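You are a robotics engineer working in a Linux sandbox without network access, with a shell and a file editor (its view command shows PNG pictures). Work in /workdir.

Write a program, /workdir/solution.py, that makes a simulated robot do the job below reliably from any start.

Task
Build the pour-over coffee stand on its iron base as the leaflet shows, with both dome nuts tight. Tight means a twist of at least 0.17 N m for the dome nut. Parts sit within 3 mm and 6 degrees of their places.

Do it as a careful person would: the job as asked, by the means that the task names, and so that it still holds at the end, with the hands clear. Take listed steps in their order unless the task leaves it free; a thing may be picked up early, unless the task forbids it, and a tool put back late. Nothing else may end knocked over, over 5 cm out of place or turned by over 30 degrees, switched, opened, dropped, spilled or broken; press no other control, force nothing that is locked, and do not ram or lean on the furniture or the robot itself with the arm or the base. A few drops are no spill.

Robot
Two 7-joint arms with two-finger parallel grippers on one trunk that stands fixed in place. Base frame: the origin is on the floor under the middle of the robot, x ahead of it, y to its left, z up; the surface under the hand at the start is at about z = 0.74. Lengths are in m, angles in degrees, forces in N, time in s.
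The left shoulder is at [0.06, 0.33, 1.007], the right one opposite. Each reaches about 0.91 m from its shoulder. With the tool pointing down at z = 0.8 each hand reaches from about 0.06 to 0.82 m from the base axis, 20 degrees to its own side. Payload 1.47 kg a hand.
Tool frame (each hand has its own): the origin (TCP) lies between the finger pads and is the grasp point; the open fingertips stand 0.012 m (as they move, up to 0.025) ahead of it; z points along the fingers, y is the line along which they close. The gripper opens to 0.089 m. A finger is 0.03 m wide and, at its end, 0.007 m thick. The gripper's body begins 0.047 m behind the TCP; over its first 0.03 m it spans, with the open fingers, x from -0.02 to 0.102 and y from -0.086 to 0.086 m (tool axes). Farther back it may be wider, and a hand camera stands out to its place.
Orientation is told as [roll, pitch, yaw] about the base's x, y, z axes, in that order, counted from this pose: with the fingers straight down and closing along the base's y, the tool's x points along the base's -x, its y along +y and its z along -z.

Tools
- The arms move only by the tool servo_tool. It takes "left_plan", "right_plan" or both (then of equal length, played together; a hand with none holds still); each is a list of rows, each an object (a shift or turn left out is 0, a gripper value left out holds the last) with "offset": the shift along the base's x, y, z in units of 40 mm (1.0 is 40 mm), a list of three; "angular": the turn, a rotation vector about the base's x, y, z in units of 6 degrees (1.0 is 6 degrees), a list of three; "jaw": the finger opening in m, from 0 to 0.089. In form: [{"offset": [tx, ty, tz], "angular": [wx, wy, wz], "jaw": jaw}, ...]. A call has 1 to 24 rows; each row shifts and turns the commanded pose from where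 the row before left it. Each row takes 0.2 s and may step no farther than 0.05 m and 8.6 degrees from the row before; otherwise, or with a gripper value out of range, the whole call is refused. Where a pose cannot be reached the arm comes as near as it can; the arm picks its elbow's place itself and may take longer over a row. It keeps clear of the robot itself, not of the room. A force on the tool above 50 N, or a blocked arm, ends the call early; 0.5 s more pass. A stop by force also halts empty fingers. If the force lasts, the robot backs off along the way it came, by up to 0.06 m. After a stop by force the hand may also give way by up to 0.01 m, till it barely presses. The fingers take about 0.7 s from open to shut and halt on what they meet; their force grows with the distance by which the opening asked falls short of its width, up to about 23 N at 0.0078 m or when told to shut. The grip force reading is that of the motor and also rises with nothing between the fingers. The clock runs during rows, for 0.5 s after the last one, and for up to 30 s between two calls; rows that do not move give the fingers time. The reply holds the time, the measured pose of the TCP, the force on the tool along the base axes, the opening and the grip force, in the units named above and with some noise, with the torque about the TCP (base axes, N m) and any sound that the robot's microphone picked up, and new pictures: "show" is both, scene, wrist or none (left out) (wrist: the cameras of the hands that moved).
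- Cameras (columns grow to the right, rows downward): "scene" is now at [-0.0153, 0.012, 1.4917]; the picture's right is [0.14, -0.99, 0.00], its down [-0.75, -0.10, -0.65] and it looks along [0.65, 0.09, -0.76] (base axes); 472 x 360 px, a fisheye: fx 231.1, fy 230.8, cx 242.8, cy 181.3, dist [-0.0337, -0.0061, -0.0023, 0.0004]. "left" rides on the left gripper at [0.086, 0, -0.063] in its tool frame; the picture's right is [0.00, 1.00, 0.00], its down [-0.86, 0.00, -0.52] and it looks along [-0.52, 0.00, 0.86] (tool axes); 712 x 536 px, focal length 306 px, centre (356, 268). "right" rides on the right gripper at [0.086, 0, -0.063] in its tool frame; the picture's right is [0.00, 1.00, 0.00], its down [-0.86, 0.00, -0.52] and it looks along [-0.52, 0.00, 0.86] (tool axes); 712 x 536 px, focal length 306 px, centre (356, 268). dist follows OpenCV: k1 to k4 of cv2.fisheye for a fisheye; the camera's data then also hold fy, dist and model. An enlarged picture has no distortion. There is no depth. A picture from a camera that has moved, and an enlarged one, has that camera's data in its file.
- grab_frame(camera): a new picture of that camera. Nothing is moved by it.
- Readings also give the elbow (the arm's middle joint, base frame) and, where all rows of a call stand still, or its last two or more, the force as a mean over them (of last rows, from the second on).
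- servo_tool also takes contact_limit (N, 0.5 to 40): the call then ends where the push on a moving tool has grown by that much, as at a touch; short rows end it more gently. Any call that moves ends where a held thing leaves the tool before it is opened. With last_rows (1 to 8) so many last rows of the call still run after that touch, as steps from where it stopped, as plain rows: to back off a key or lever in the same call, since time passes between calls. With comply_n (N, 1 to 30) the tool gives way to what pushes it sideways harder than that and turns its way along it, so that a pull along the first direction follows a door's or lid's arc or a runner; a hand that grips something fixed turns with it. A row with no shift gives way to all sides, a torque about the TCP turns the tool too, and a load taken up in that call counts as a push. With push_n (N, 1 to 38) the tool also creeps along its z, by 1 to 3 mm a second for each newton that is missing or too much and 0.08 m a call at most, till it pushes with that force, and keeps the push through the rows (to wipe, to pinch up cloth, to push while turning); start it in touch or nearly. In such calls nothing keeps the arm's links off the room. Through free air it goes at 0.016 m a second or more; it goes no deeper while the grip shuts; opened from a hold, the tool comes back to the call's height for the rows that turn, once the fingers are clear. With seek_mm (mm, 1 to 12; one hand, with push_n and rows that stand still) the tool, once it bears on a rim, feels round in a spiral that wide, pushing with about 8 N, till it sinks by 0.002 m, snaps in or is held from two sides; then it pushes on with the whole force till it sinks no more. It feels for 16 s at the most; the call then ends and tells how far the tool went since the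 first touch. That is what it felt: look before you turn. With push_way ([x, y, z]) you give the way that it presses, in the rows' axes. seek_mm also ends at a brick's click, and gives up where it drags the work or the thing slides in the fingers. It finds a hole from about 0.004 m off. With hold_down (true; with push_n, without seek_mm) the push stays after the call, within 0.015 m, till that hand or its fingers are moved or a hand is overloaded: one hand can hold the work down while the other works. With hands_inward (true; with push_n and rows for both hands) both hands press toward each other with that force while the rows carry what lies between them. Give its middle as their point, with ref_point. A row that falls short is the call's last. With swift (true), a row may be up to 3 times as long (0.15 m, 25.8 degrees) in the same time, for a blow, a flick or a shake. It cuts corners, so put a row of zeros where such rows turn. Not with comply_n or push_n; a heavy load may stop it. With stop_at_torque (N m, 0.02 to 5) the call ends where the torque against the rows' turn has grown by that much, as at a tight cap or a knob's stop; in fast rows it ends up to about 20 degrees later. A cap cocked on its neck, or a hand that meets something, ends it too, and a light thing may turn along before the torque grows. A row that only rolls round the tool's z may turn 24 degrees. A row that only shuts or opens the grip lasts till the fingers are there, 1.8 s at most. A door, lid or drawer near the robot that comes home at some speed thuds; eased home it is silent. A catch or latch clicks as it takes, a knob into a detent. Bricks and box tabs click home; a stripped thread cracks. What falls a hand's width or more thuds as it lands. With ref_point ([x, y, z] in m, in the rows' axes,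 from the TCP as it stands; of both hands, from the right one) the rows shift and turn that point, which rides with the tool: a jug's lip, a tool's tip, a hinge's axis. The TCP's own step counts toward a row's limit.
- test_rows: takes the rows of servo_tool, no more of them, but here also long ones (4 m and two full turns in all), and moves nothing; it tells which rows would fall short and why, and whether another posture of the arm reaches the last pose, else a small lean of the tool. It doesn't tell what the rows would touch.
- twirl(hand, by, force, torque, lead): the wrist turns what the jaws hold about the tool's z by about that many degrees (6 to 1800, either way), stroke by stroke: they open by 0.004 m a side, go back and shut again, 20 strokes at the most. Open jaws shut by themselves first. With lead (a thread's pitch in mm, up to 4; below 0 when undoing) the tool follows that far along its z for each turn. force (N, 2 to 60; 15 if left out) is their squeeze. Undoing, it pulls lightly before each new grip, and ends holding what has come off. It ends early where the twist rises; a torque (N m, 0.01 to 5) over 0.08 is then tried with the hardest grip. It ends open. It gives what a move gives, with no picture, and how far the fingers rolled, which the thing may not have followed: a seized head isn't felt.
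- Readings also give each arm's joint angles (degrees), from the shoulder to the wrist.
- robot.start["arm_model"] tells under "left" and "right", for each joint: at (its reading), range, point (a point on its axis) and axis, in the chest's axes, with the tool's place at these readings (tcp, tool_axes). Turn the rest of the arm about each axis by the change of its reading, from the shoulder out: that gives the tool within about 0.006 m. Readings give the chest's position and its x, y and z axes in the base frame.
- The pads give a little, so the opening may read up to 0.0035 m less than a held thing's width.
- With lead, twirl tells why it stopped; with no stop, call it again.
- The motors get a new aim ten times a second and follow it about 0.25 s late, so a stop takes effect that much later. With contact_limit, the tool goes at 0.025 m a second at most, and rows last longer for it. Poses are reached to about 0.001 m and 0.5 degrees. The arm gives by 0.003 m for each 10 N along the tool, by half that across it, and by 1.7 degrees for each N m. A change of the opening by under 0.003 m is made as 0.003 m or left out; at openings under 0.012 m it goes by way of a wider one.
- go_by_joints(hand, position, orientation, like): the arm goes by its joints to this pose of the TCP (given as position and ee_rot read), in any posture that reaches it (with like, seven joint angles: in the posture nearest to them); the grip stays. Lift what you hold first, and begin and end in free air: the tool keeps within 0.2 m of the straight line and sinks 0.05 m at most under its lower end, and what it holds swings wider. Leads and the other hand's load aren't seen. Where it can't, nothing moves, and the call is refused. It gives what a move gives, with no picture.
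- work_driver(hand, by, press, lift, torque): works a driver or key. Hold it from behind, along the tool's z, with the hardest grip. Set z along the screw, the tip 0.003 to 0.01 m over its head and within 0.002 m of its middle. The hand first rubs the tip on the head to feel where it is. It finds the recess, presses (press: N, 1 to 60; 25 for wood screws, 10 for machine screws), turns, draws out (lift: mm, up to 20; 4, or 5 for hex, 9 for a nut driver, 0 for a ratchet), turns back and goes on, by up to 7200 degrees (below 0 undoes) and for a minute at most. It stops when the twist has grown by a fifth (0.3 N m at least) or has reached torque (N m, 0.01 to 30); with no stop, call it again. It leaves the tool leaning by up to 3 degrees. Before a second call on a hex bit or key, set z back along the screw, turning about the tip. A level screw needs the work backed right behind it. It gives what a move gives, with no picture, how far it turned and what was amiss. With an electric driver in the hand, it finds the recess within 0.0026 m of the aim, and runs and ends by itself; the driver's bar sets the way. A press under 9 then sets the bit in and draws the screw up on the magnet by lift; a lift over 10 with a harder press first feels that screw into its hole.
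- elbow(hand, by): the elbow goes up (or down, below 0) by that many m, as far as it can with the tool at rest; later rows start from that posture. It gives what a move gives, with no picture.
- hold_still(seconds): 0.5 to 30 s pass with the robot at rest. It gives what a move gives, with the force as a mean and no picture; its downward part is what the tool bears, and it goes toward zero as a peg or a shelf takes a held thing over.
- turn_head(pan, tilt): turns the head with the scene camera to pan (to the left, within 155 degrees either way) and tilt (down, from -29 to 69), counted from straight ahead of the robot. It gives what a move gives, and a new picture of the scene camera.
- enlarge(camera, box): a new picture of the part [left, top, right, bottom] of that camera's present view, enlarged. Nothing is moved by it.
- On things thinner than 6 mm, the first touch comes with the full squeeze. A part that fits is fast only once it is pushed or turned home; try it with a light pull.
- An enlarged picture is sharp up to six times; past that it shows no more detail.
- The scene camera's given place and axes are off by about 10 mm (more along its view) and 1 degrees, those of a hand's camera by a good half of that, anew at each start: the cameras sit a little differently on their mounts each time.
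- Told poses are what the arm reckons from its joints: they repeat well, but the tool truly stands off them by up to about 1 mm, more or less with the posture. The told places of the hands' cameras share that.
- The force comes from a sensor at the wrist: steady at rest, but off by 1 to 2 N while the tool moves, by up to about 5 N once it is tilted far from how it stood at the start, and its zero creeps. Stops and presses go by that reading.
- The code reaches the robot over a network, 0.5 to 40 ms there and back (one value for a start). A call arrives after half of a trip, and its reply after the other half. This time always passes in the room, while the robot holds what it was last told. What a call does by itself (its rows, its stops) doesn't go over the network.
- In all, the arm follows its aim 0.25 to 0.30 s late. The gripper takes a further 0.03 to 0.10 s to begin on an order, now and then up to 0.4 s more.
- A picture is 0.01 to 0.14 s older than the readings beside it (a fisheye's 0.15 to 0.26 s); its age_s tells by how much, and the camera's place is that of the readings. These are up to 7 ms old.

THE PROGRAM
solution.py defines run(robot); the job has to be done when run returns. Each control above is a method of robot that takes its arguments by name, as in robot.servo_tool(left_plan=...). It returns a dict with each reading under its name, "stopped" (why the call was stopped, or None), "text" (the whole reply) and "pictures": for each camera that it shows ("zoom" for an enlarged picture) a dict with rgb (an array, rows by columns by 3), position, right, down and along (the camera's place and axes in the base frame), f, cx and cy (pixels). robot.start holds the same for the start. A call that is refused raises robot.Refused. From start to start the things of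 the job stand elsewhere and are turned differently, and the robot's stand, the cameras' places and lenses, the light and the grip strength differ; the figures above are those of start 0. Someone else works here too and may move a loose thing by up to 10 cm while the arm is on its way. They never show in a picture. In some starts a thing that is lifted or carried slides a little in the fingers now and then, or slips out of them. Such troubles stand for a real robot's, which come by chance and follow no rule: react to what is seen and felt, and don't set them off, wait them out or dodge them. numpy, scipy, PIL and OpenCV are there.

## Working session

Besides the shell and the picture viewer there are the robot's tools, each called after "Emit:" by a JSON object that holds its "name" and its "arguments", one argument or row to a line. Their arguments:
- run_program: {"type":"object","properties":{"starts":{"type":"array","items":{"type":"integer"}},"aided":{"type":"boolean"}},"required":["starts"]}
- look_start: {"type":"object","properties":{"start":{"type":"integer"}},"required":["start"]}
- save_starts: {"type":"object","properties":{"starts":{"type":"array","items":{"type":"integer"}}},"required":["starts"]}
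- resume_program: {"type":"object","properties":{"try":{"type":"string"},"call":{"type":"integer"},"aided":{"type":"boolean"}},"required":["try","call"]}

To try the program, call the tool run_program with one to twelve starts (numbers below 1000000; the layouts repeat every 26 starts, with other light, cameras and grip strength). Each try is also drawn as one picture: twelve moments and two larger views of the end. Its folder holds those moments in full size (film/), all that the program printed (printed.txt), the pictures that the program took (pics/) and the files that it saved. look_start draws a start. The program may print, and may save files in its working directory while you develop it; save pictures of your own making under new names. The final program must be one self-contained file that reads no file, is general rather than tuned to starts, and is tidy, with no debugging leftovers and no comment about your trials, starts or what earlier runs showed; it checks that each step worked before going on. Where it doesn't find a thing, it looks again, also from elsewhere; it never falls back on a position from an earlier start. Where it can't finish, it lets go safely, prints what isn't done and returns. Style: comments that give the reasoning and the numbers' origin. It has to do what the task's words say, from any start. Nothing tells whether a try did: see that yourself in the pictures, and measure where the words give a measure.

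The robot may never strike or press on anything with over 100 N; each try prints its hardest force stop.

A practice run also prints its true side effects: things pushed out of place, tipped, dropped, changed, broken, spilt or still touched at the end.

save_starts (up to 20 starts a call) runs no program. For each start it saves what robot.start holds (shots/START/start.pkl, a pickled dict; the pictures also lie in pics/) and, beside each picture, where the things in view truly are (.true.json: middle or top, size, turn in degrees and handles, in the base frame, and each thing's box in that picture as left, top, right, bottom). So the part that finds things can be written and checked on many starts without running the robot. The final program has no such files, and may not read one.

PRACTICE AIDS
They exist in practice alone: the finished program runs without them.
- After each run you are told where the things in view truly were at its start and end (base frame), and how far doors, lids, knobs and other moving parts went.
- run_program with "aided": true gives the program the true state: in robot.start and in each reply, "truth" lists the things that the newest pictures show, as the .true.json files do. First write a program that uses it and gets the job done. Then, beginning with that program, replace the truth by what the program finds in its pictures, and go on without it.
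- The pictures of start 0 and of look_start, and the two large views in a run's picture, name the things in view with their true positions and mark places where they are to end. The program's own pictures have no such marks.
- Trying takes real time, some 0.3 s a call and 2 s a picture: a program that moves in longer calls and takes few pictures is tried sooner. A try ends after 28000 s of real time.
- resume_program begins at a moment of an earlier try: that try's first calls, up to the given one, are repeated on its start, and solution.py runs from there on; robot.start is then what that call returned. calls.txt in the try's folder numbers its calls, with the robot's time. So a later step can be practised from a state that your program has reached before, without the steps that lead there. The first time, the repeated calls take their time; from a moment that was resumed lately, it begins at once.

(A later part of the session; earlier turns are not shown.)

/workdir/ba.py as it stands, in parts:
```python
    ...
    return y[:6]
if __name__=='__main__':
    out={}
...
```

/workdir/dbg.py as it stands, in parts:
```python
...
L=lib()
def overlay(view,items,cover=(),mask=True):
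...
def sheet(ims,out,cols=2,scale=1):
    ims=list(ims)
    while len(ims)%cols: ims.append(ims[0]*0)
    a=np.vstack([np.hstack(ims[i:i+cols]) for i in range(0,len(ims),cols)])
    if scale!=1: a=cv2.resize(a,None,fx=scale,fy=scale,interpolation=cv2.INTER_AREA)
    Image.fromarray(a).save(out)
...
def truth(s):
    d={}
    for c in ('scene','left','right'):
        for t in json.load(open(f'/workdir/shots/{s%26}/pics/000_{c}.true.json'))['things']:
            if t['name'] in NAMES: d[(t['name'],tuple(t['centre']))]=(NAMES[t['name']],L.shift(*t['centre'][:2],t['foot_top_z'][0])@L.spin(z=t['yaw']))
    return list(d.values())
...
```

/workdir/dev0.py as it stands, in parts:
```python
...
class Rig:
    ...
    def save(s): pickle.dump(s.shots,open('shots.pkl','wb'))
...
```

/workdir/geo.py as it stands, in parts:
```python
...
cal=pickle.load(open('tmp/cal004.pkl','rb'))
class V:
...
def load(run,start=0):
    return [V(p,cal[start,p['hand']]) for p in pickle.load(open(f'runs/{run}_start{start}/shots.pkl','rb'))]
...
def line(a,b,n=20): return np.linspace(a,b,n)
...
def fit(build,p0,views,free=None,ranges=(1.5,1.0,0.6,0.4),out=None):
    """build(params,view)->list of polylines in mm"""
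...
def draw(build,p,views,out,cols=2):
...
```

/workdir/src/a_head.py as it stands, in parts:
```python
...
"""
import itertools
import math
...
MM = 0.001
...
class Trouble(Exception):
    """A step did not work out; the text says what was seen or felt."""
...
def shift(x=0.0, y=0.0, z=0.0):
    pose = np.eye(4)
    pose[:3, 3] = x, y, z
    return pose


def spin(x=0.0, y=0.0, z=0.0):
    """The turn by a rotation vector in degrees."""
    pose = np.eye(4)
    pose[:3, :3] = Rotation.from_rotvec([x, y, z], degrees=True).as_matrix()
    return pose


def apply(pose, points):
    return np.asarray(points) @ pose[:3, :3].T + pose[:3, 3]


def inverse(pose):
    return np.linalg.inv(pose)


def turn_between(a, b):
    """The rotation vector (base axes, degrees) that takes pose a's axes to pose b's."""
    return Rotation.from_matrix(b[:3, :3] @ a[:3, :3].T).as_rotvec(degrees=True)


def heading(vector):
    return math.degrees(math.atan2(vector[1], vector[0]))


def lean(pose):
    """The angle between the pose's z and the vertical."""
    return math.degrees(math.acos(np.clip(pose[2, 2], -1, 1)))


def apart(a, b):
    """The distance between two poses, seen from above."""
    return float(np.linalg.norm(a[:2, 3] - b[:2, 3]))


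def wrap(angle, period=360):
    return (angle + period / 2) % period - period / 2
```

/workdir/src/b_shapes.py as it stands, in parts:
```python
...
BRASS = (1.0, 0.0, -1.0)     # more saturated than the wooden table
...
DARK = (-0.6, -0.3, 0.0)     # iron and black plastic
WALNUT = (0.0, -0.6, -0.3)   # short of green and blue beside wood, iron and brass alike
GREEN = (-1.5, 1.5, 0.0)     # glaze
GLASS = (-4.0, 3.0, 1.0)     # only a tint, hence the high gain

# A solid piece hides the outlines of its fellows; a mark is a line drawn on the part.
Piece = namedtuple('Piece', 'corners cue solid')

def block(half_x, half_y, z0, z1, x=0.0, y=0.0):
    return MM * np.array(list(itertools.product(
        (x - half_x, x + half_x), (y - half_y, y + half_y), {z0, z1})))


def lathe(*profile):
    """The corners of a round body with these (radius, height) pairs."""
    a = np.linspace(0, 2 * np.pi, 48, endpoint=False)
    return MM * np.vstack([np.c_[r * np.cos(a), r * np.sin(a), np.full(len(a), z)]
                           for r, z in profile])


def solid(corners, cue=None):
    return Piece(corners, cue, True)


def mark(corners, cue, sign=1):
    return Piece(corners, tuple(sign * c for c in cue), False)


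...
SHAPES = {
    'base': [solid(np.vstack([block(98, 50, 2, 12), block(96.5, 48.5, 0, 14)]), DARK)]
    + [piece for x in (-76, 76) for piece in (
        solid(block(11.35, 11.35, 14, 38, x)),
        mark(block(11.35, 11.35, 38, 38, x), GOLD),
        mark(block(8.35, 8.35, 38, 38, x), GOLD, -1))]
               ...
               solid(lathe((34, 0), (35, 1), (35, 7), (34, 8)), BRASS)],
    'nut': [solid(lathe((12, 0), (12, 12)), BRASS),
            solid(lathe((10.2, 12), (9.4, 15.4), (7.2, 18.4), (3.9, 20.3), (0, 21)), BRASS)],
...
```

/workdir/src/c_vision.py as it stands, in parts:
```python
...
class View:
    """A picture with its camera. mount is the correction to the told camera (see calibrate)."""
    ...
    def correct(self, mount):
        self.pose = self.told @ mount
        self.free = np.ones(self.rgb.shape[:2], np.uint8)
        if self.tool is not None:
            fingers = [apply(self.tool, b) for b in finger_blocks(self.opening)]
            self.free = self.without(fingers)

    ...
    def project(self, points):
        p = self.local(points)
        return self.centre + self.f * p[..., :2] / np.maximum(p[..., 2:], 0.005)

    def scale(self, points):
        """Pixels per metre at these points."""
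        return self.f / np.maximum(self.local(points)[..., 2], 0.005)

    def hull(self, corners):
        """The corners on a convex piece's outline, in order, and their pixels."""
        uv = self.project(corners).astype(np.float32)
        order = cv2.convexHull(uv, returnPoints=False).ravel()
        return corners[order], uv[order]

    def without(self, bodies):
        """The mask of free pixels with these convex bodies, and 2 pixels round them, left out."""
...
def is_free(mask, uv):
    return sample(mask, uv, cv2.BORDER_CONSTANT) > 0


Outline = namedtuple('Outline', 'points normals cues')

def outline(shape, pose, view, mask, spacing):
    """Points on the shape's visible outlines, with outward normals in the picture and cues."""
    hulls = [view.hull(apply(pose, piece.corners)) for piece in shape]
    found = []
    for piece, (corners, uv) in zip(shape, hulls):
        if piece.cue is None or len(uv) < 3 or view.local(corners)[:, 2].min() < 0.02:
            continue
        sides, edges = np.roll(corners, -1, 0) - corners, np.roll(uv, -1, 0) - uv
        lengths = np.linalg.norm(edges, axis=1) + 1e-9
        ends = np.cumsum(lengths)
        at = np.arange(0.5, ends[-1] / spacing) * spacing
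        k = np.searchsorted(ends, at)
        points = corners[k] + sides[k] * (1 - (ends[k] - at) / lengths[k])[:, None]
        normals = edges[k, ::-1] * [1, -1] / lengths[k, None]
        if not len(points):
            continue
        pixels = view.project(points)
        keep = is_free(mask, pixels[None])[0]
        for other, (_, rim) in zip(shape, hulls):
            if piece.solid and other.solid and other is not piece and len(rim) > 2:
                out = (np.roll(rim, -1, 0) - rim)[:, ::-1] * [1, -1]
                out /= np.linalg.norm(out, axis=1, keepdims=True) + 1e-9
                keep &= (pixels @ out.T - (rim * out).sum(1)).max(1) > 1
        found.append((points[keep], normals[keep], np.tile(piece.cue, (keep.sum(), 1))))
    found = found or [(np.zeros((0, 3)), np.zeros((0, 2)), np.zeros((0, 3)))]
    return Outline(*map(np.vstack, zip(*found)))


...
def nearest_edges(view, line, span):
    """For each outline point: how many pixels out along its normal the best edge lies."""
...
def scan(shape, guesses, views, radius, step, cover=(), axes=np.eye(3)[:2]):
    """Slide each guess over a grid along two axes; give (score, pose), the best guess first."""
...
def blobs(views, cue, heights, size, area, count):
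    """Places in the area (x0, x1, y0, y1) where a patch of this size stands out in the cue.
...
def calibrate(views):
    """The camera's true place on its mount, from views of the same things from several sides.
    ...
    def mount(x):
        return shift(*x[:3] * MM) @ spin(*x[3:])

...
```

View /workdir/tmp/a.png

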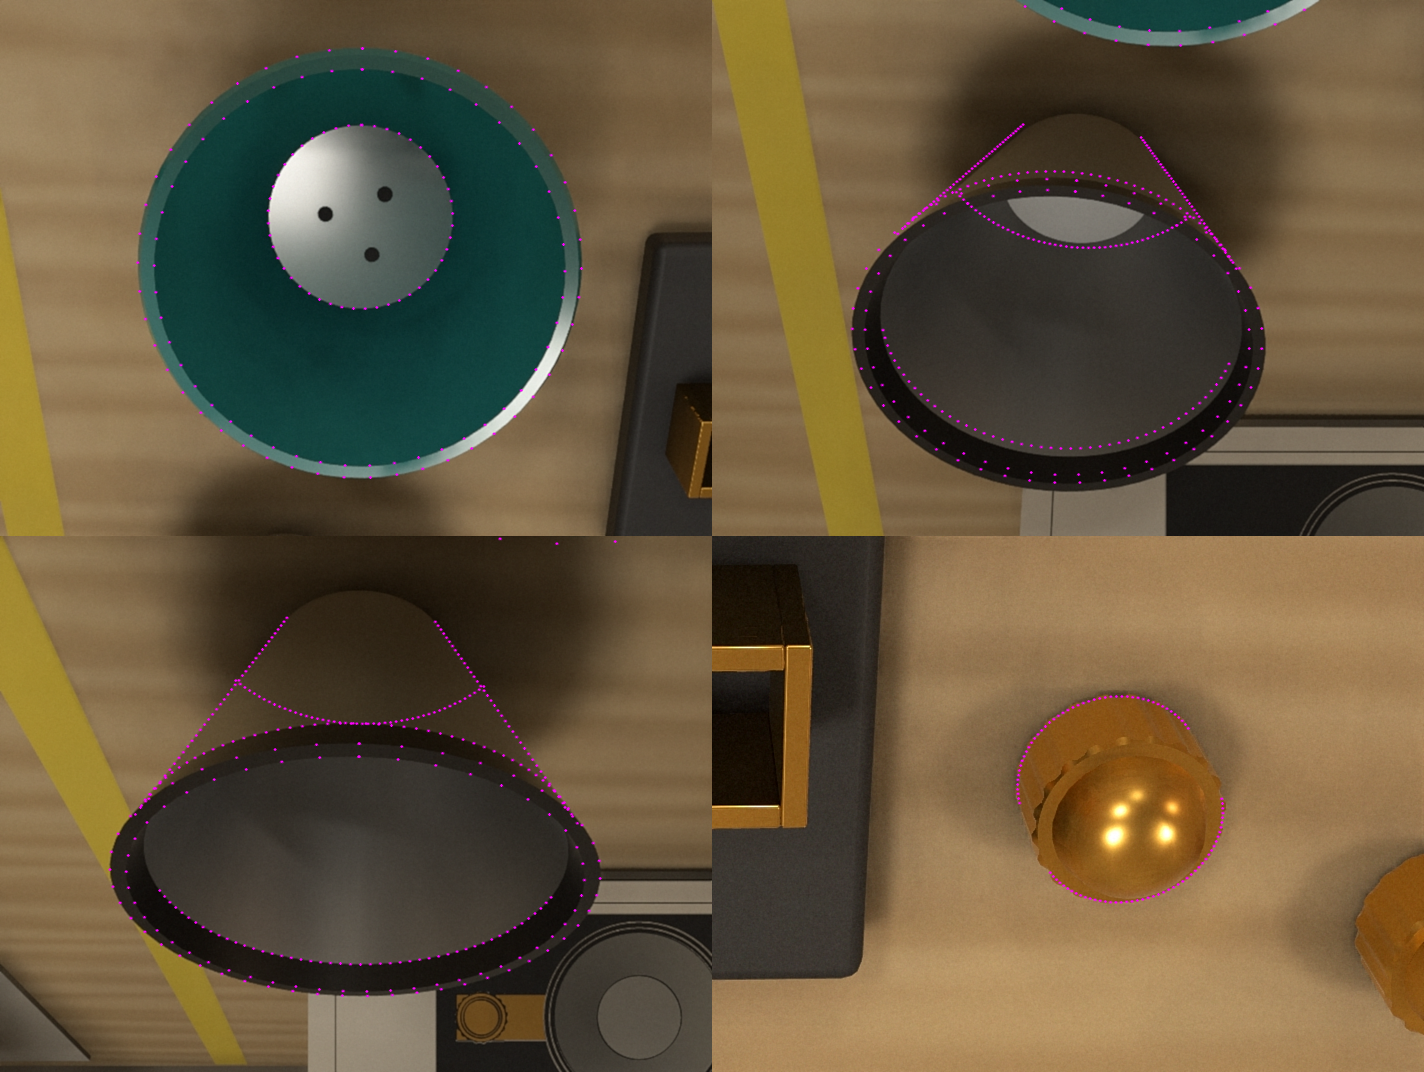

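```bash
cd /workdir; cat > tmp/m4.py <<'E'
import sys; sys.path.insert(0,'.')
from geo import *
import dbg
allv=[]
for s in range(3):
    S=pickle.load(open(f'runs/004_start{s}/shots.pkl','rb'))
    for h in ('left','right'):
        vs=[]
        for p in [p for p in S if p['hand']==h][:12]:
            v=V(p,cal[s,h]); t,R=p['pose']; v.C=R.T@(v.C-t); v.R=R.T@v.R; vs.append(v)
        v=vs[0]; v.C=np.mean([a.C for a in vs],0); v.R=Rot.from_matrix([a.R for a in vs]).mean().as_matrix()
        st=np.array([a.rgb for a in vs]).astype(np.float32); v.rgb=np.percentile(st,75,axis=0).astype(np.uint8)
        v.img=cv2.GaussianBlur(v.rgb.astype(np.float32)/100,(0,0),0.7)
        allv.append(v); print(s,h,np.round(v.C*1e3,2))
def fing(p,v):
    c=[]
    for s in (1,-1):
        c.append(line([-p['hx'],s*p['w'],p['zp']-4],[-p['hx'],s*p['w'],-18],30))
        c.append(line([-p['hx']+5,s*p['w'],p['zp']],[9,s*p['w'],p['zp']],20))
        c.append(line([p['hx2'],s*(p['w']+2),p['zt']],[p['hx2'],s*(p['w']+5),p['zt']],6))
        c.append(line([p['hx3'],s*p['wo'],8],[p['hx3'],s*p['wo'],-2],10))
    return [k+[p['x'],p['y'],p['z']] for k in c]
p0=dict(x=0,y=0,z=0,hx=15,w=44.4,zp=11.5,hx2=14,zt=12,hx3=16,wo=51)
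p=fit(fing,p0,allv,free=['hx','zp','zt','wo'],ranges=(2,1.2,0.8))
for v in allv: fit(fing,p,[v],free=['x','y','z'],ranges=(2,1.2,0.8))
ims=[]
for v in allv[:2]:
    v.rgb=cv2.resize(v.rgb[320:536,100:612],None,fx=3,fy=3,interpolation=cv2.INTER_CUBIC); v.rgb=np.clip(v.rgb*1.6,0,255).astype(np.uint8); v.f*=3; v.c=(v.c-[100,320])*3
    draw(fing,p,[v],'tmp/a.png'); ims.append(np.array(Image.open('tmp/a.png'))[:,:1536])
Image.fromarray(np.vstack(ims[:1])).save('tmp/a.png')
E
time python3 tmp/m4.py
```

```text
0 left [ 82.84  -6.8  -57.62]
0 right [ 75.94  -0.27 -53.52]
1 left [ 79.46  -0.54 -55.74]
1 right [ 81.48   2.75 -55.89]
2 left [ 88.74   5.84 -65.24]
2 right [ 94.7    0.2  -73.62]
{'hx': 14.3, 'zp': 10.68, 'zt': 11.76, 'wo': 51.23} med 0.159 796
{'x': 0.23, 'y': -0.03, 'z': -0.18} med 0.04 135
{'x': -0.13, 'y': -0.09, 'z': 0.56} med 0.04 135
{'x': -0.06, 'y': -0.07, 'z': -0.44} med 0.036 135
{'x': -0.1, 'y': -0.34, 'z': 0.54} med 0.042 135
{'x': 0.05, 'y': -0.23, 'z': -0.2} med 0.043 135
{'x': -0.2, 'y': -0.06, 'z': 0.2} med 0.044 135
real	0m4.375s
user	0m4.109s
sys	0m0.381s
```

View /workdir/tmp/a.png

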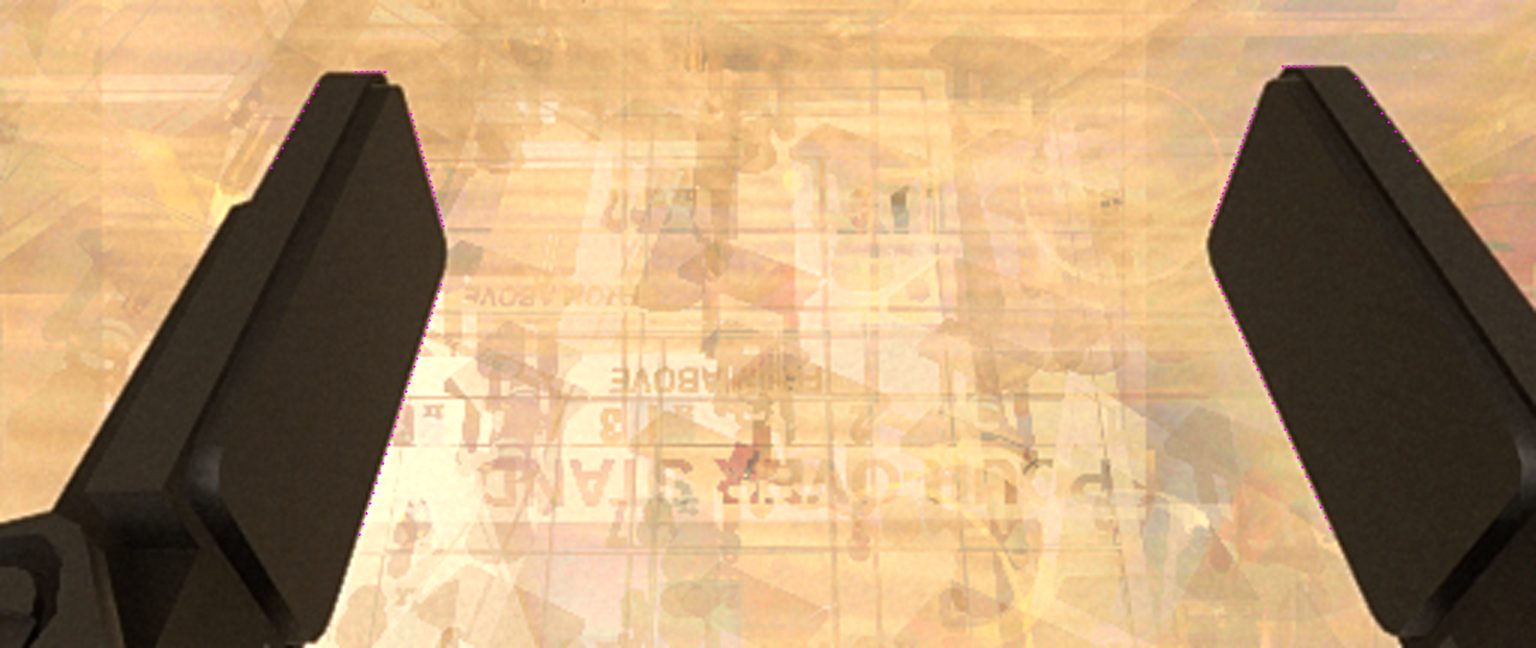

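```bash
cd /workdir
python3 - <<'E'
import re
s=open('src/b_shapes.py').read()
s=s.replace("""# A solid piece hides the outlines of its fellows; a mark is a line drawn on the part.
Piece = namedtuple('Piece', 'corners cue solid')""","""LIGHT = (0.8, 0.0, 0.0)      # a pale floor or wall inside a dark rim

# A solid piece hides the outlines of its fellows. A mark is a line drawn on the part; with a
# window, it shows only where it is seen through that opening.
Piece = namedtuple('Piece', 'corners cue solid window')""").replace("gain\n\nLIGHT","gain\nLIGHT")
s=s.replace("Piece(corners, cue, True)","Piece(corners, cue, True, None)")
s=s.replace("""def mark(corners, cue, sign=1):
    return Piece(corners, tuple(sign * c for c in cue), False)""","""def mark(corners, cue, sign=1, window=None):
    return Piece(corners, tuple(sign * c for c in cue), False, window)""")
a=s.index("    'nut': ["); 
s=s[:a]+'''    'nut': [solid(lathe((12.2, 0), (12.2, 12.5)), BRASS),
            solid(lathe((10.2, 12.5), (9.4, 15.4), (7.2, 18.4), (3.9, 20.3), (0, 21)), BRASS)],
    # Both cones mirror the table, so their rims and floors are the lines to go by.
    'dripper': [solid(lathe((28.2, 16), (46, 65.4))), solid(lathe((33, 10.5), (33, 13.5))),
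                solid(lathe((24.5, 0), (24.5, 10))),
                mark(lathe((46.1, 65.4)), GREEN), mark(lathe((42.6, 66.3)), LIGHT, -1),
                mark(lathe((23.2, 16.5)), LIGHT, window=lathe((42, 66.3)))],
    'filter': [solid(lathe((19.5, 0), (45.4, 64))), mark(lathe((43, 58), (45.4, 64)), DARK),
               mark(lathe((42.5, 64)), LIGHT, window=lathe((40.3, 58))),
               mark(lathe((40.3, 58)), LIGHT, window=lathe((42.5, 64)))],
}

OPEN = 0.089


def tip_ahead(opening):
    """How far the fingertips stand ahead of the TCP: they swing on 55 mm links."""
    return math.sqrt(0.055 ** 2 - (opening / 2 - 0.009) ** 2) - 0.030


def finger_blocks(opening, sizes=((16, 7, 0, 16), (16, 13, 16, 42), (19, 24, 42, 55), (20, 41, 55, 85))):
    """Both fingers in the tool frame, from the tip to the knuckle.

    Each block has a half width, a thickness, and how far behind the tip it begins and ends.
    """
    half, tip = opening / 2 / MM, tip_ahead(opening) / MM
    return [block(width, thick / 2, tip - back, tip - front, y=side * (half + thick / 2))
            for side in (-1, 1) for width, thick, front, back in sizes]


def hand_points(opening):
    """Points at most 12 mm apart all over the fingers, the gripper's body, camera and wrist."""
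    blocks = finger_blocks(opening) + [block(38, 58, -160, -77), block(43, 25, -105, -47, x=63),
                                       block(50, 50, -230, -160)]
    return np.vstack([list(itertools.product(*(np.linspace(a, b, int((b - a) / 0.012) + 2)
                                                for a, b in zip(box.min(0), box.max(0)))))
                      for box in blocks])

'''
open('src/b_shapes.py','w').write(s)
s=open('src/c_vision.py').read()
old=s[s.index("        for other, (_, rim) in zip(shape, hulls):"):s.index("        found.append((points[keep]")]
s=s.replace(old,"""        for other, (_, rim) in zip(shape, hulls):
            if piece.solid and other.solid and other is not piece:
                keep &= outside(rim, pixels) > 1
        if piece.window is not None:
            keep &= outside(view.hull(apply(pose, piece.window))[1], pixels) < 0
""")
s=s.replace("Outline = namedtuple",'''def outside(polygon, points):
    """How far 2-D points lie beyond the sides of a convex polygon; below 0 inside it."""
    out = (np.roll(polygon, -1, 0) - polygon)[:, ::-1] * [1, -1]
    out = out / (np.linalg.norm(out, axis=1, keepdims=True) + 1e-9)
    return (points @ out.T - (polygon * out).sum(1)).max(1)


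Outline = namedtuple''')
open('src/c_vision.py','w').write(s)
E
cat > src/d_arm.py <<'E'

# ---------------------------------------------------------------- moving

FINGERS_DOWN = spin(x=180)  # with the camera on the far side, the wrist is mid-way in its range


def hand(x, y, z, yaw=0.0, tilt=0.0, roll=0.0):
    """A tool pose. The camera stands off toward yaw; tilt swings the fingers that way too."""
    return shift(x, y, z) @ spin(z=yaw) @ spin(y=-tilt) @ spin(x=roll) @ FINGERS_DOWN


class Dropped(Trouble):
    """The part has left the fingers."""


class Arm:
    """One arm with its gripper and camera."""

    def __init__(self, robot, side):
        self.robot, self.side = robot, side
        self.sign = 1 if side == 'left' else -1
        self.shoulder = np.array([0.06, 0.33 * self.sign, 1.007])
        self.mount = np.eye(4)
        self.table = 0.74  # the table's height as this arm reckons it; refined in the survey
        self.read(robot.start)
        # Rows count from the last commanded pose, which the arm misses by up to 0.7 mm.
        self.aim = self.pose

    def read(self, reply):
        self.reply = reply
        self.pose = shift(*reply[f'{self.side}_position'])
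        turn = Rotation.from_euler('xyz', reply[f'{self.side}_ee_rot'], degrees=True)
        self.pose[:3, :3] = turn.as_matrix() @ np.diag([-1, 1, -1])
        self.opening = reply[f'{self.side}_grip_width']
        self.force = np.array(reply[f'{self.side}_ft_force'])

    def spare_reach(self, pose):
        """By how much the wrist is nearer than a stretched arm and farther than a folded one.

        From the arm model: the links span 0.649 m at most, and the wrist's middle lies 0.247 m
        behind the TCP and 0.076 m off the tool's axis, on the side toward the shoulder.
        """
        way = apply(inverse(pose), self.shoulder) + [0, 0, 0.247]
        span = math.hypot(math.hypot(way[0], way[1]) - 0.076, way[2])
        return min(0.649 - span, span - 0.17)

    def bearing(self, pose):
        return heading(pose[:3, 3] - self.shoulder)

    def line(self, goal, count, start=None):
        """Poses from start to goal, turning the way round that spares the wrist's range."""
        start = self.aim if start is None else start
        yaw = wrap(heading(goal[:3, 0]) - heading(start[:3, 0]))
        if abs(yaw) > 45:
            now = self.sign * self.reply[f'{self.side}_joint angles'][6]
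            then = now + yaw - self.bearing(goal) + self.bearing(start)
            yaw += wrap(then) - then
        rest, poses = turn_between(start, spin(z=-yaw) @ goal), []
        for t in np.arange(1, count + 1) / count:
            pose = spin(z=yaw * t) @ spin(*rest * t) @ start
            pose[:3, 3] = (1 - t) * start[:3, 3] + t * goal[:3, 3]
            poses.append(pose)
        return poses

    def servo(self, rows, **options):
        """Play rows, 24 to a call. Returns why a call was stopped, or None."""
        for first in range(0, len(rows), 24):
            self.read(self.robot.servo_tool(**{f'{self.side}_plan': rows[first:first + 24]}, **options))
            if self.reply['stopped']:
                self.aim = self.pose
                return self.reply['stopped']
        return None

    def follow(self, poses, step=0.03, rest=2, jaw=None, **options):
        """Go through the poses in rows of at most step (m) and 8 degrees, then let the arm settle."""
        rows = []
        for pose in poses:
            way, turn = pose[:3, 3] - self.aim[:3, 3], turn_between(self.aim, pose)
            count = max(1, math.ceil(np.linalg.norm(way) / step - 1e-6), math.ceil(np.linalg.norm(turn) / 8))
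            rows += [{'offset': (way / count / 0.04).tolist(), 'angular': (turn / count / 6).tolist()}] * count
            self.aim = pose
        rows += [{'offset': [0, 0, 0]}] * rest
        if jaw is not None:
            rows[0] = {**rows[0], 'jaw': jaw}
        return self.servo(rows, **options)

    def go(self, *poses, **options):
        """A move through free air, which has to arrive."""
        stopped = self.follow(poses, **options)
        short = np.linalg.norm(self.pose[:3, 3] - poses[-1][:3, 3])
        if stopped or short > 3 * MM or np.linalg.norm(turn_between(self.pose, poses[-1])) > 2:
            self.aim = self.pose
            raise Trouble(f'the {self.side} arm ended {short / MM:.0f} mm from its aim ({stopped})')

    def rise(self, height, **options):
        self.go(shift(z=height) @ self.aim, **options)

    def feel(self, goal, step, limit=5):
        """Go to the goal, but stop at a touch. Returns whether there was one.

        The motors follow 0.25 s late, so the hand runs on for about one step after a touch.
        """
        return bool(self.follow([goal], step, rest=1, contact_limit=limit))

    def set_jaw(self, opening):
        self.servo([{'jaw': opening}, {'offset': [0, 0, 0]}])

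    def look(self, at=None, zoom=6):
        """A picture of the hand's camera; with points to look at, an enlargement of them."""
        if at is not None:
            uv, size = self.current().project(at), self.last.size
            low, high = uv.min(0) - 8, uv.max(0) + 8
            half = size / 2 * np.clip(((high - low) / size).max(), 1 / zoom, 1)
            middle = np.clip((low + high) / 2, half, size - half)
            box = np.r_[middle - half, middle + half].round().astype(int).tolist()
            picture = self.robot.enlarge(camera=self.side, box=box)['pictures']['zoom']
            return View(picture, self.mount, self.pose, self.opening)
        picture = self.robot.grab_frame(camera=self.side)['pictures'][self.side]
        self.last = View(picture, self.mount, self.pose, self.opening)
        return self.last

    def current(self):
        """The last whole picture's camera, carried along to where the hand now is."""
        view = copy.copy(self.last)
        view.pose = self.pose @ inverse(view.tool) @ view.pose
        return view

E
sed -i 's/^import itertools/import copy\nimport itertools/' src/a_head.py
cat > src/e_find.py <<'E'

# ---------------------------------------------------------------- finding the parts

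class Thing:
    """A part and where it was last seen."""

    def __init__(self, kind, pose):
        self.kind, self.shape, self.pose = kind, SHAPES[kind], pose

    def bodies(self, pose=None):
        pose = self.pose if pose is None else pose
        return [apply(pose, piece.corners) for piece in self.shape if piece.solid]

    def corners(self):
        return np.vstack(self.bodies())


# For each kind: its foot's height over the table where it is laid out, the cue, heights (mm) and
# size of the patch that gives it away, the turn after which it looks the same, and the least
# support that a true sighting has.
Kind = namedtuple('Kind', 'foot cue heights size period support')
KINDS = {
    'base': Kind(0, DARK, (14,), 100 * MM, 180, 0.6),
    'post': Kind(8 * MM, WALNUT, (60, 85, 110), 22 * MM, 90, 0.45),
    'beaker': Kind(0, GLASS, (30, 85), 55 * MM, 0, 0.45),
    'bridge': Kind(14 * MM, BRASS, (20,), 70 * MM, 180, 0.55),
    'nut': Kind(0, BRASS, (12,), 24 * MM, 0, 0.6),
    'dripper': Kind(0, GREEN, (62,), 80 * MM, 0, 0.5),
    'filter': Kind(0, DARK, (60,), 80 * MM, 0, 0.5),
}
TABLE_AREA = (0.22, 0.86, -0.42, 0.45)  # as far as the hands reach


def candidates(kind, views, table, area=TABLE_AREA, cover=()):
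    """All upright things of this kind that the views show in the area, the surest first."""
    facts, shape, found = KINDS[kind], SHAPES[kind], []
    yaws = np.arange(0, facts.period, 15 if kind == 'post' else 6) if facts.period else [0]
    radius, step = (0.05, 4 * MM) if facts.period == 180 else (max(0.012, 0.3 * facts.size), 2 * MM)
    for x, y in blobs(views, facts.cue, table + MM * np.array(facts.heights), facts.size, area,
                      6 if facts.period == 180 else 12):
        guesses = [shift(x, y, table + facts.foot) @ spin(z=yaw) for yaw in yaws]
        near = [view for view in views if is_free(view.free, view.project(guesses[0][None, None, :3, 3]))]
        near = sorted(near, key=lambda view: apart(view.pose, guesses[0]))[:3]
        if near:
            _, pose = scan(shape, guesses, near, radius, step, cover)[0]
            found.append(fit(shape, pose, near, spans=(4, 3, 2, 1.2, 0.7, 0.5), cover=cover))
    distinct = []
    for seen in sorted(found, key=lambda seen: -seen.support):
        if seen.count > 25 and all(apart(seen.pose, other.pose) > 0.7 * facts.size for other in distinct):
            distinct.append(seen)
    return distinct


# Where the left hand looks from (x, y, z, yaw, tilt); the right one mirrors it. The turns about
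# two axes make the camera's place on the hand measurable, and together the views cover the table.
SURVEY = ((0.52, 0.08, 1.00, -180, 0), (0.62, 0.22, 0.98, -180, 0), (0.62, 0.06, 0.98, -90, 0),
          (0.62, 0.16, 0.98, 0, 0), (0.73, 0.02, 0.98, 0, 35), (0.72, 0.22, 0.98, 0, 35),
          (0.52, 0.14, 1.02, 0, 25))
PARK = (0.42, 0.40, 1.05, 0, 0)


def station(arm, place):
    x, y, z, yaw, tilt = place
    return hand(x, arm.sign * y, z, arm.sign * yaw, tilt)


def refine_mount(arm, views):
    """Shift the camera's place so that the finger pads appear where they are."""
    shape = [solid(corners, DARK) for corners in finger_blocks(arm.opening, ((14.3, 1.5, 1.2, 38),))]
    shape += [solid(corners) for corners in finger_blocks(arm.opening + 3 * MM, ((18, 30, -1, 90),))]
    offsets = []
    for view in views:
        bare = copy.copy(view)
        bare.free = np.ones_like(view.free)
        seen = fit(shape, view.tool, [bare], (2, 2, 2, 0.01, 0.01, 0.01), spans=(2, 1.2, 0.8))
        if seen.support > 0.5:
            offsets.append(view.pose[:3, :3].T @ (view.tool - seen.pose)[:3, 3])
    if len(offsets) >= 3:
        arm.mount = arm.mount @ shift(*np.median(offsets, axis=0))


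def survey(arm):
    """Look the table over, and calibrate the hand's camera from the pictures."""
    views = []
    for place in SURVEY:
        arm.go(*arm.line(station(arm, place), 12), step=0.045, jaw=OPEN)
        views.append(arm.look())
    arm.go(*arm.line(station(arm, PARK), 4), step=0.045)
    arm.mount = calibrate(views)
    if arm.mount is None:
        raise Trouble(f'the {arm.side} camera shows too little to be calibrated')
    for view in views:
        view.correct(arm.mount)
    refine_mount(arm, views)
    for view in views:
        view.correct(arm.mount)
    return views

E
cat > src/z_dev.py <<'E'

# ================= DEV TAIL (not part of the program) =================
import sys,pickle,traceback,time as _time
_log=None; _n=[0]; _shots=[]; _truth={}
def D(*a): print(*a,file=_log); _log.flush()
def _fmt(T): return '(%.1f %.1f %.1f) yaw %.1f lean %.1f'%(*(T[:3,3]*1e3),heading(T[:3,0]),lean(T))
def _overlay(view,shape,T,cover=()):
    im=view.rgb.copy(); m=view.without(cover)
    im[cv2.morphologyEx(m,cv2.MORPH_GRADIENT,np.ones((2,2),np.uint8))>0]=(0,120,255)
    ln=outline(shape,T,view,m,6)
    if len(ln.points):
        sc=view.scale(ln.points); off,seen=nearest_edges(view,ln,np.maximum(0.0005*sc,2.))
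        ok=seen&(abs(off)<1.5*np.hypot(0.7,0.0002*sc))
        for u,o in zip(view.project(ln.points),ok): cv2.circle(im,tuple(int(k) for k in (u-0.5)*8),8,(0,255,0) if o else (255,0,255),-1,cv2.LINE_AA,3)
    return im
_fit=fit
def fit(shape,guess,views,*a,**k):
    r=_fit(shape,guess,views,*a,**k)
    who=sys._getframe(1).f_code.co_name
    if who not in('candidates','refine_mount','<listcomp>') and _log:
        name=next((n for n,s in SHAPES.items() if s is shape),'?'); _n[0]+=1
        D('  fit#%d %s/%s %s v%s sup %.2f n %d moved %s'%(_n[0],sys._getframe(2).f_code.co_name,who,name,[getattr(v,'id',-1) for v in views],r.support,r.count,np.round((r.pose-guess)[:3,3]*1e3,1)),_fmt(r.pose))
        _fits.append((_n[0],name,shape if name=='?' else None,guess,[getattr(v,'id',-1) for v in views],a,k,r.pose))
    return r
_fits=[]
_look=Arm.look
def _lk(self,*a,**k):
    v=_look(self,*a,**k); v.id=len(_shots); _shots.append((self.side,v)); return v
Arm.look=_lk
class _Spy:
    def __init__(s,r): s.r=r; s.start=r.start; s.Refused=r.Refused; s.n=0
    def __getattr__(s,name):
        def f(**k):
            r=getattr(s.r,name)(**k); s.n+=1
            for t in r.get('truth',[]) or []: _truth.setdefault(t['name'],t)
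            if name in('grab_frame','enlarge'): return r
            side='left' if 'left_plan' in k or k.get('hand')=='left' else 'right'
            opt={a:b for a,b in k.items() if not a.endswith('_plan')}
            if side+'_position' in r:
                known=('time:','left_','right_','chest','head pan','left joints allow','right joints allow')
                extra=[l for l in r['text'].split('\n') if not l.startswith(known)]
                fr=sys._getframe(1); names=[]
                while fr and len(names)<3:
                    if fr.f_code.co_name not in('servo','follow','go'): names.append(fr.f_code.co_name)
                    fr=fr.f_back
                D('%d t%.0f %s %s %s'%(s.n,r['time'],side[0].upper(),'<'.join(names[:2]),opt or ''),np.round(np.array(r[side+'_position'])*1e3,1).tolist(),'F',r[side+'_ft_force'],'T',r[side+'_ft_torque'],'jaw %.1f/%.0f'%(r[side+'_grip_width']*1e3,r[side+'_grip_force']),'q',[int(q) for q in r[side+'_joint angles']],'STOP '+str(r['stopped']) if r['stopped'] else '',extra or '')
            else: D(s.n,name,r['text'])
            return r
        return f
def _save():
    out=[]
    for side,v in _shots:
        out.append(dict(side=side,png=cv2.imencode('.jpg',v.rgb[...,::-1],[cv2.IMWRITE_JPEG_QUALITY,97,cv2.IMWRITE_JPEG_SAMPLING_FACTOR,cv2.IMWRITE_JPEG_SAMPLING_FACTOR_444])[1],told=v.told,pose=v.pose,f=v.f,centre=v.centre,tool=v.tool,opening=v.opening))
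    pickle.dump(dict(views=out,fits=[(n,name,None if sh is None else [tuple(p) for p in sh],g,ids,a,k,T) for n,name,sh,g,ids,a,k,T in _fits]),open('data.pkl','wb'))
_run=globals().get('run')
def run(robot):
    global _log
    _log=open('log.txt','w'); t=_time.time()
    try: (globals().get('dev') or _run)(_Spy(robot))
    except Exception: D(traceback.format_exc()); print('CRASH',traceback.format_exc()[-600:])
    D('real',_time.time()-t); _save()
E
cat > build.sh <<'E'
#!/bin/bash
cd /workdir
cat src/[a-y]_*.py > solution.py
if [ "$1" = dev ]; then cat src/z_dev.py >> solution.py; [ -n "$2" ] && cat "$2" >> solution.py; fi
python3 -m py_compile solution.py && wc -l solution.py
E
chmod +x build.sh
cat >> dbg.py <<'E'
def load(run):
    d=pickle.load(open(glob.glob(f'/workdir/runs/{run}/data.pkl')[0],'rb')); V=[]
    for i,s in enumerate(d['views']):
        T=s['told']; pic=dict(right=T[:3,0],down=T[:3,1],along=T[:3,2],position=T[:3,3],f=s['f'],cx=s['centre'][0],cy=s['centre'][1],rgb=cv2.imdecode(s['png'],1)[...,::-1].copy())
        V.append(Lazy(pic,np.linalg.inv(T)@s['pose'],s,i))
    return Views(V),{f[0]:f for f in d['fits']}
class Lazy:
    def __init__(s,pic,M,d,i): s.a=(pic,M,d,i); s.v=None
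    def get(s):
        if s.v is None:
            pic,M,d,i=s.a; s.v=L.View(pic,M,d['tool'],d['opening']); s.v.side=d['side']; s.v.id=i
        return s.v
class Views:
    def __init__(s,V): s.V=V
    def __len__(s): return len(s.V)
    def __getitem__(s,i): return [v.get() for v in s.V[i]] if isinstance(i,slice) else s.V[i].get()
if __name__=='__main__':
    # dbg.py RUN scale cols items...   item: fN (fit N, all its views), fN:k (its k-th view) or vN (view)
    V,F=load(sys.argv[1]); ims=[]
    for it in sys.argv[4:]:
        if it[0]=='v': ims.append(V[int(it[1:])].rgb.copy()); cv2.putText(ims[-1],it,(5,20),0,0.7,(255,255,255),2)
        else:
            n,name,sh,g,ids,a,k,T=F[int(it[1:].split(':')[0])]
            if ':' in it: ids=[ids[int(it.split(':')[1])]]
            for i in ids[:3]:
                ims.append(overlay(V[i],[(name if sh is None else [L.Piece(*p) for p in sh],T)],k.get('cover',()))); cv2.putText(ims[-1],it+' v%d'%i,(5,20),0,0.7,(255,255,255),2)
    sheet(ims,'/workdir/tmp/a.png',int(sys.argv[3]),float(sys.argv[2]))
E
cat > tmp/e1.py <<'E'
def dev(robot):
    arms=[Arm(robot,s) for s in('left','right')]
    arms[1].go(shift(0,-0.2,0.03)@arms[1].aim,step=0.045)
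    for arm in arms:
        survey(arm); D(arm.side,np.round(arm.mount[:3,3]*1e3,2))
    r=robot.enlarge(camera='scene',box=[60,40,412,300])
E
./build.sh dev tmp/e1.py
```

```text
716 solution.py
```

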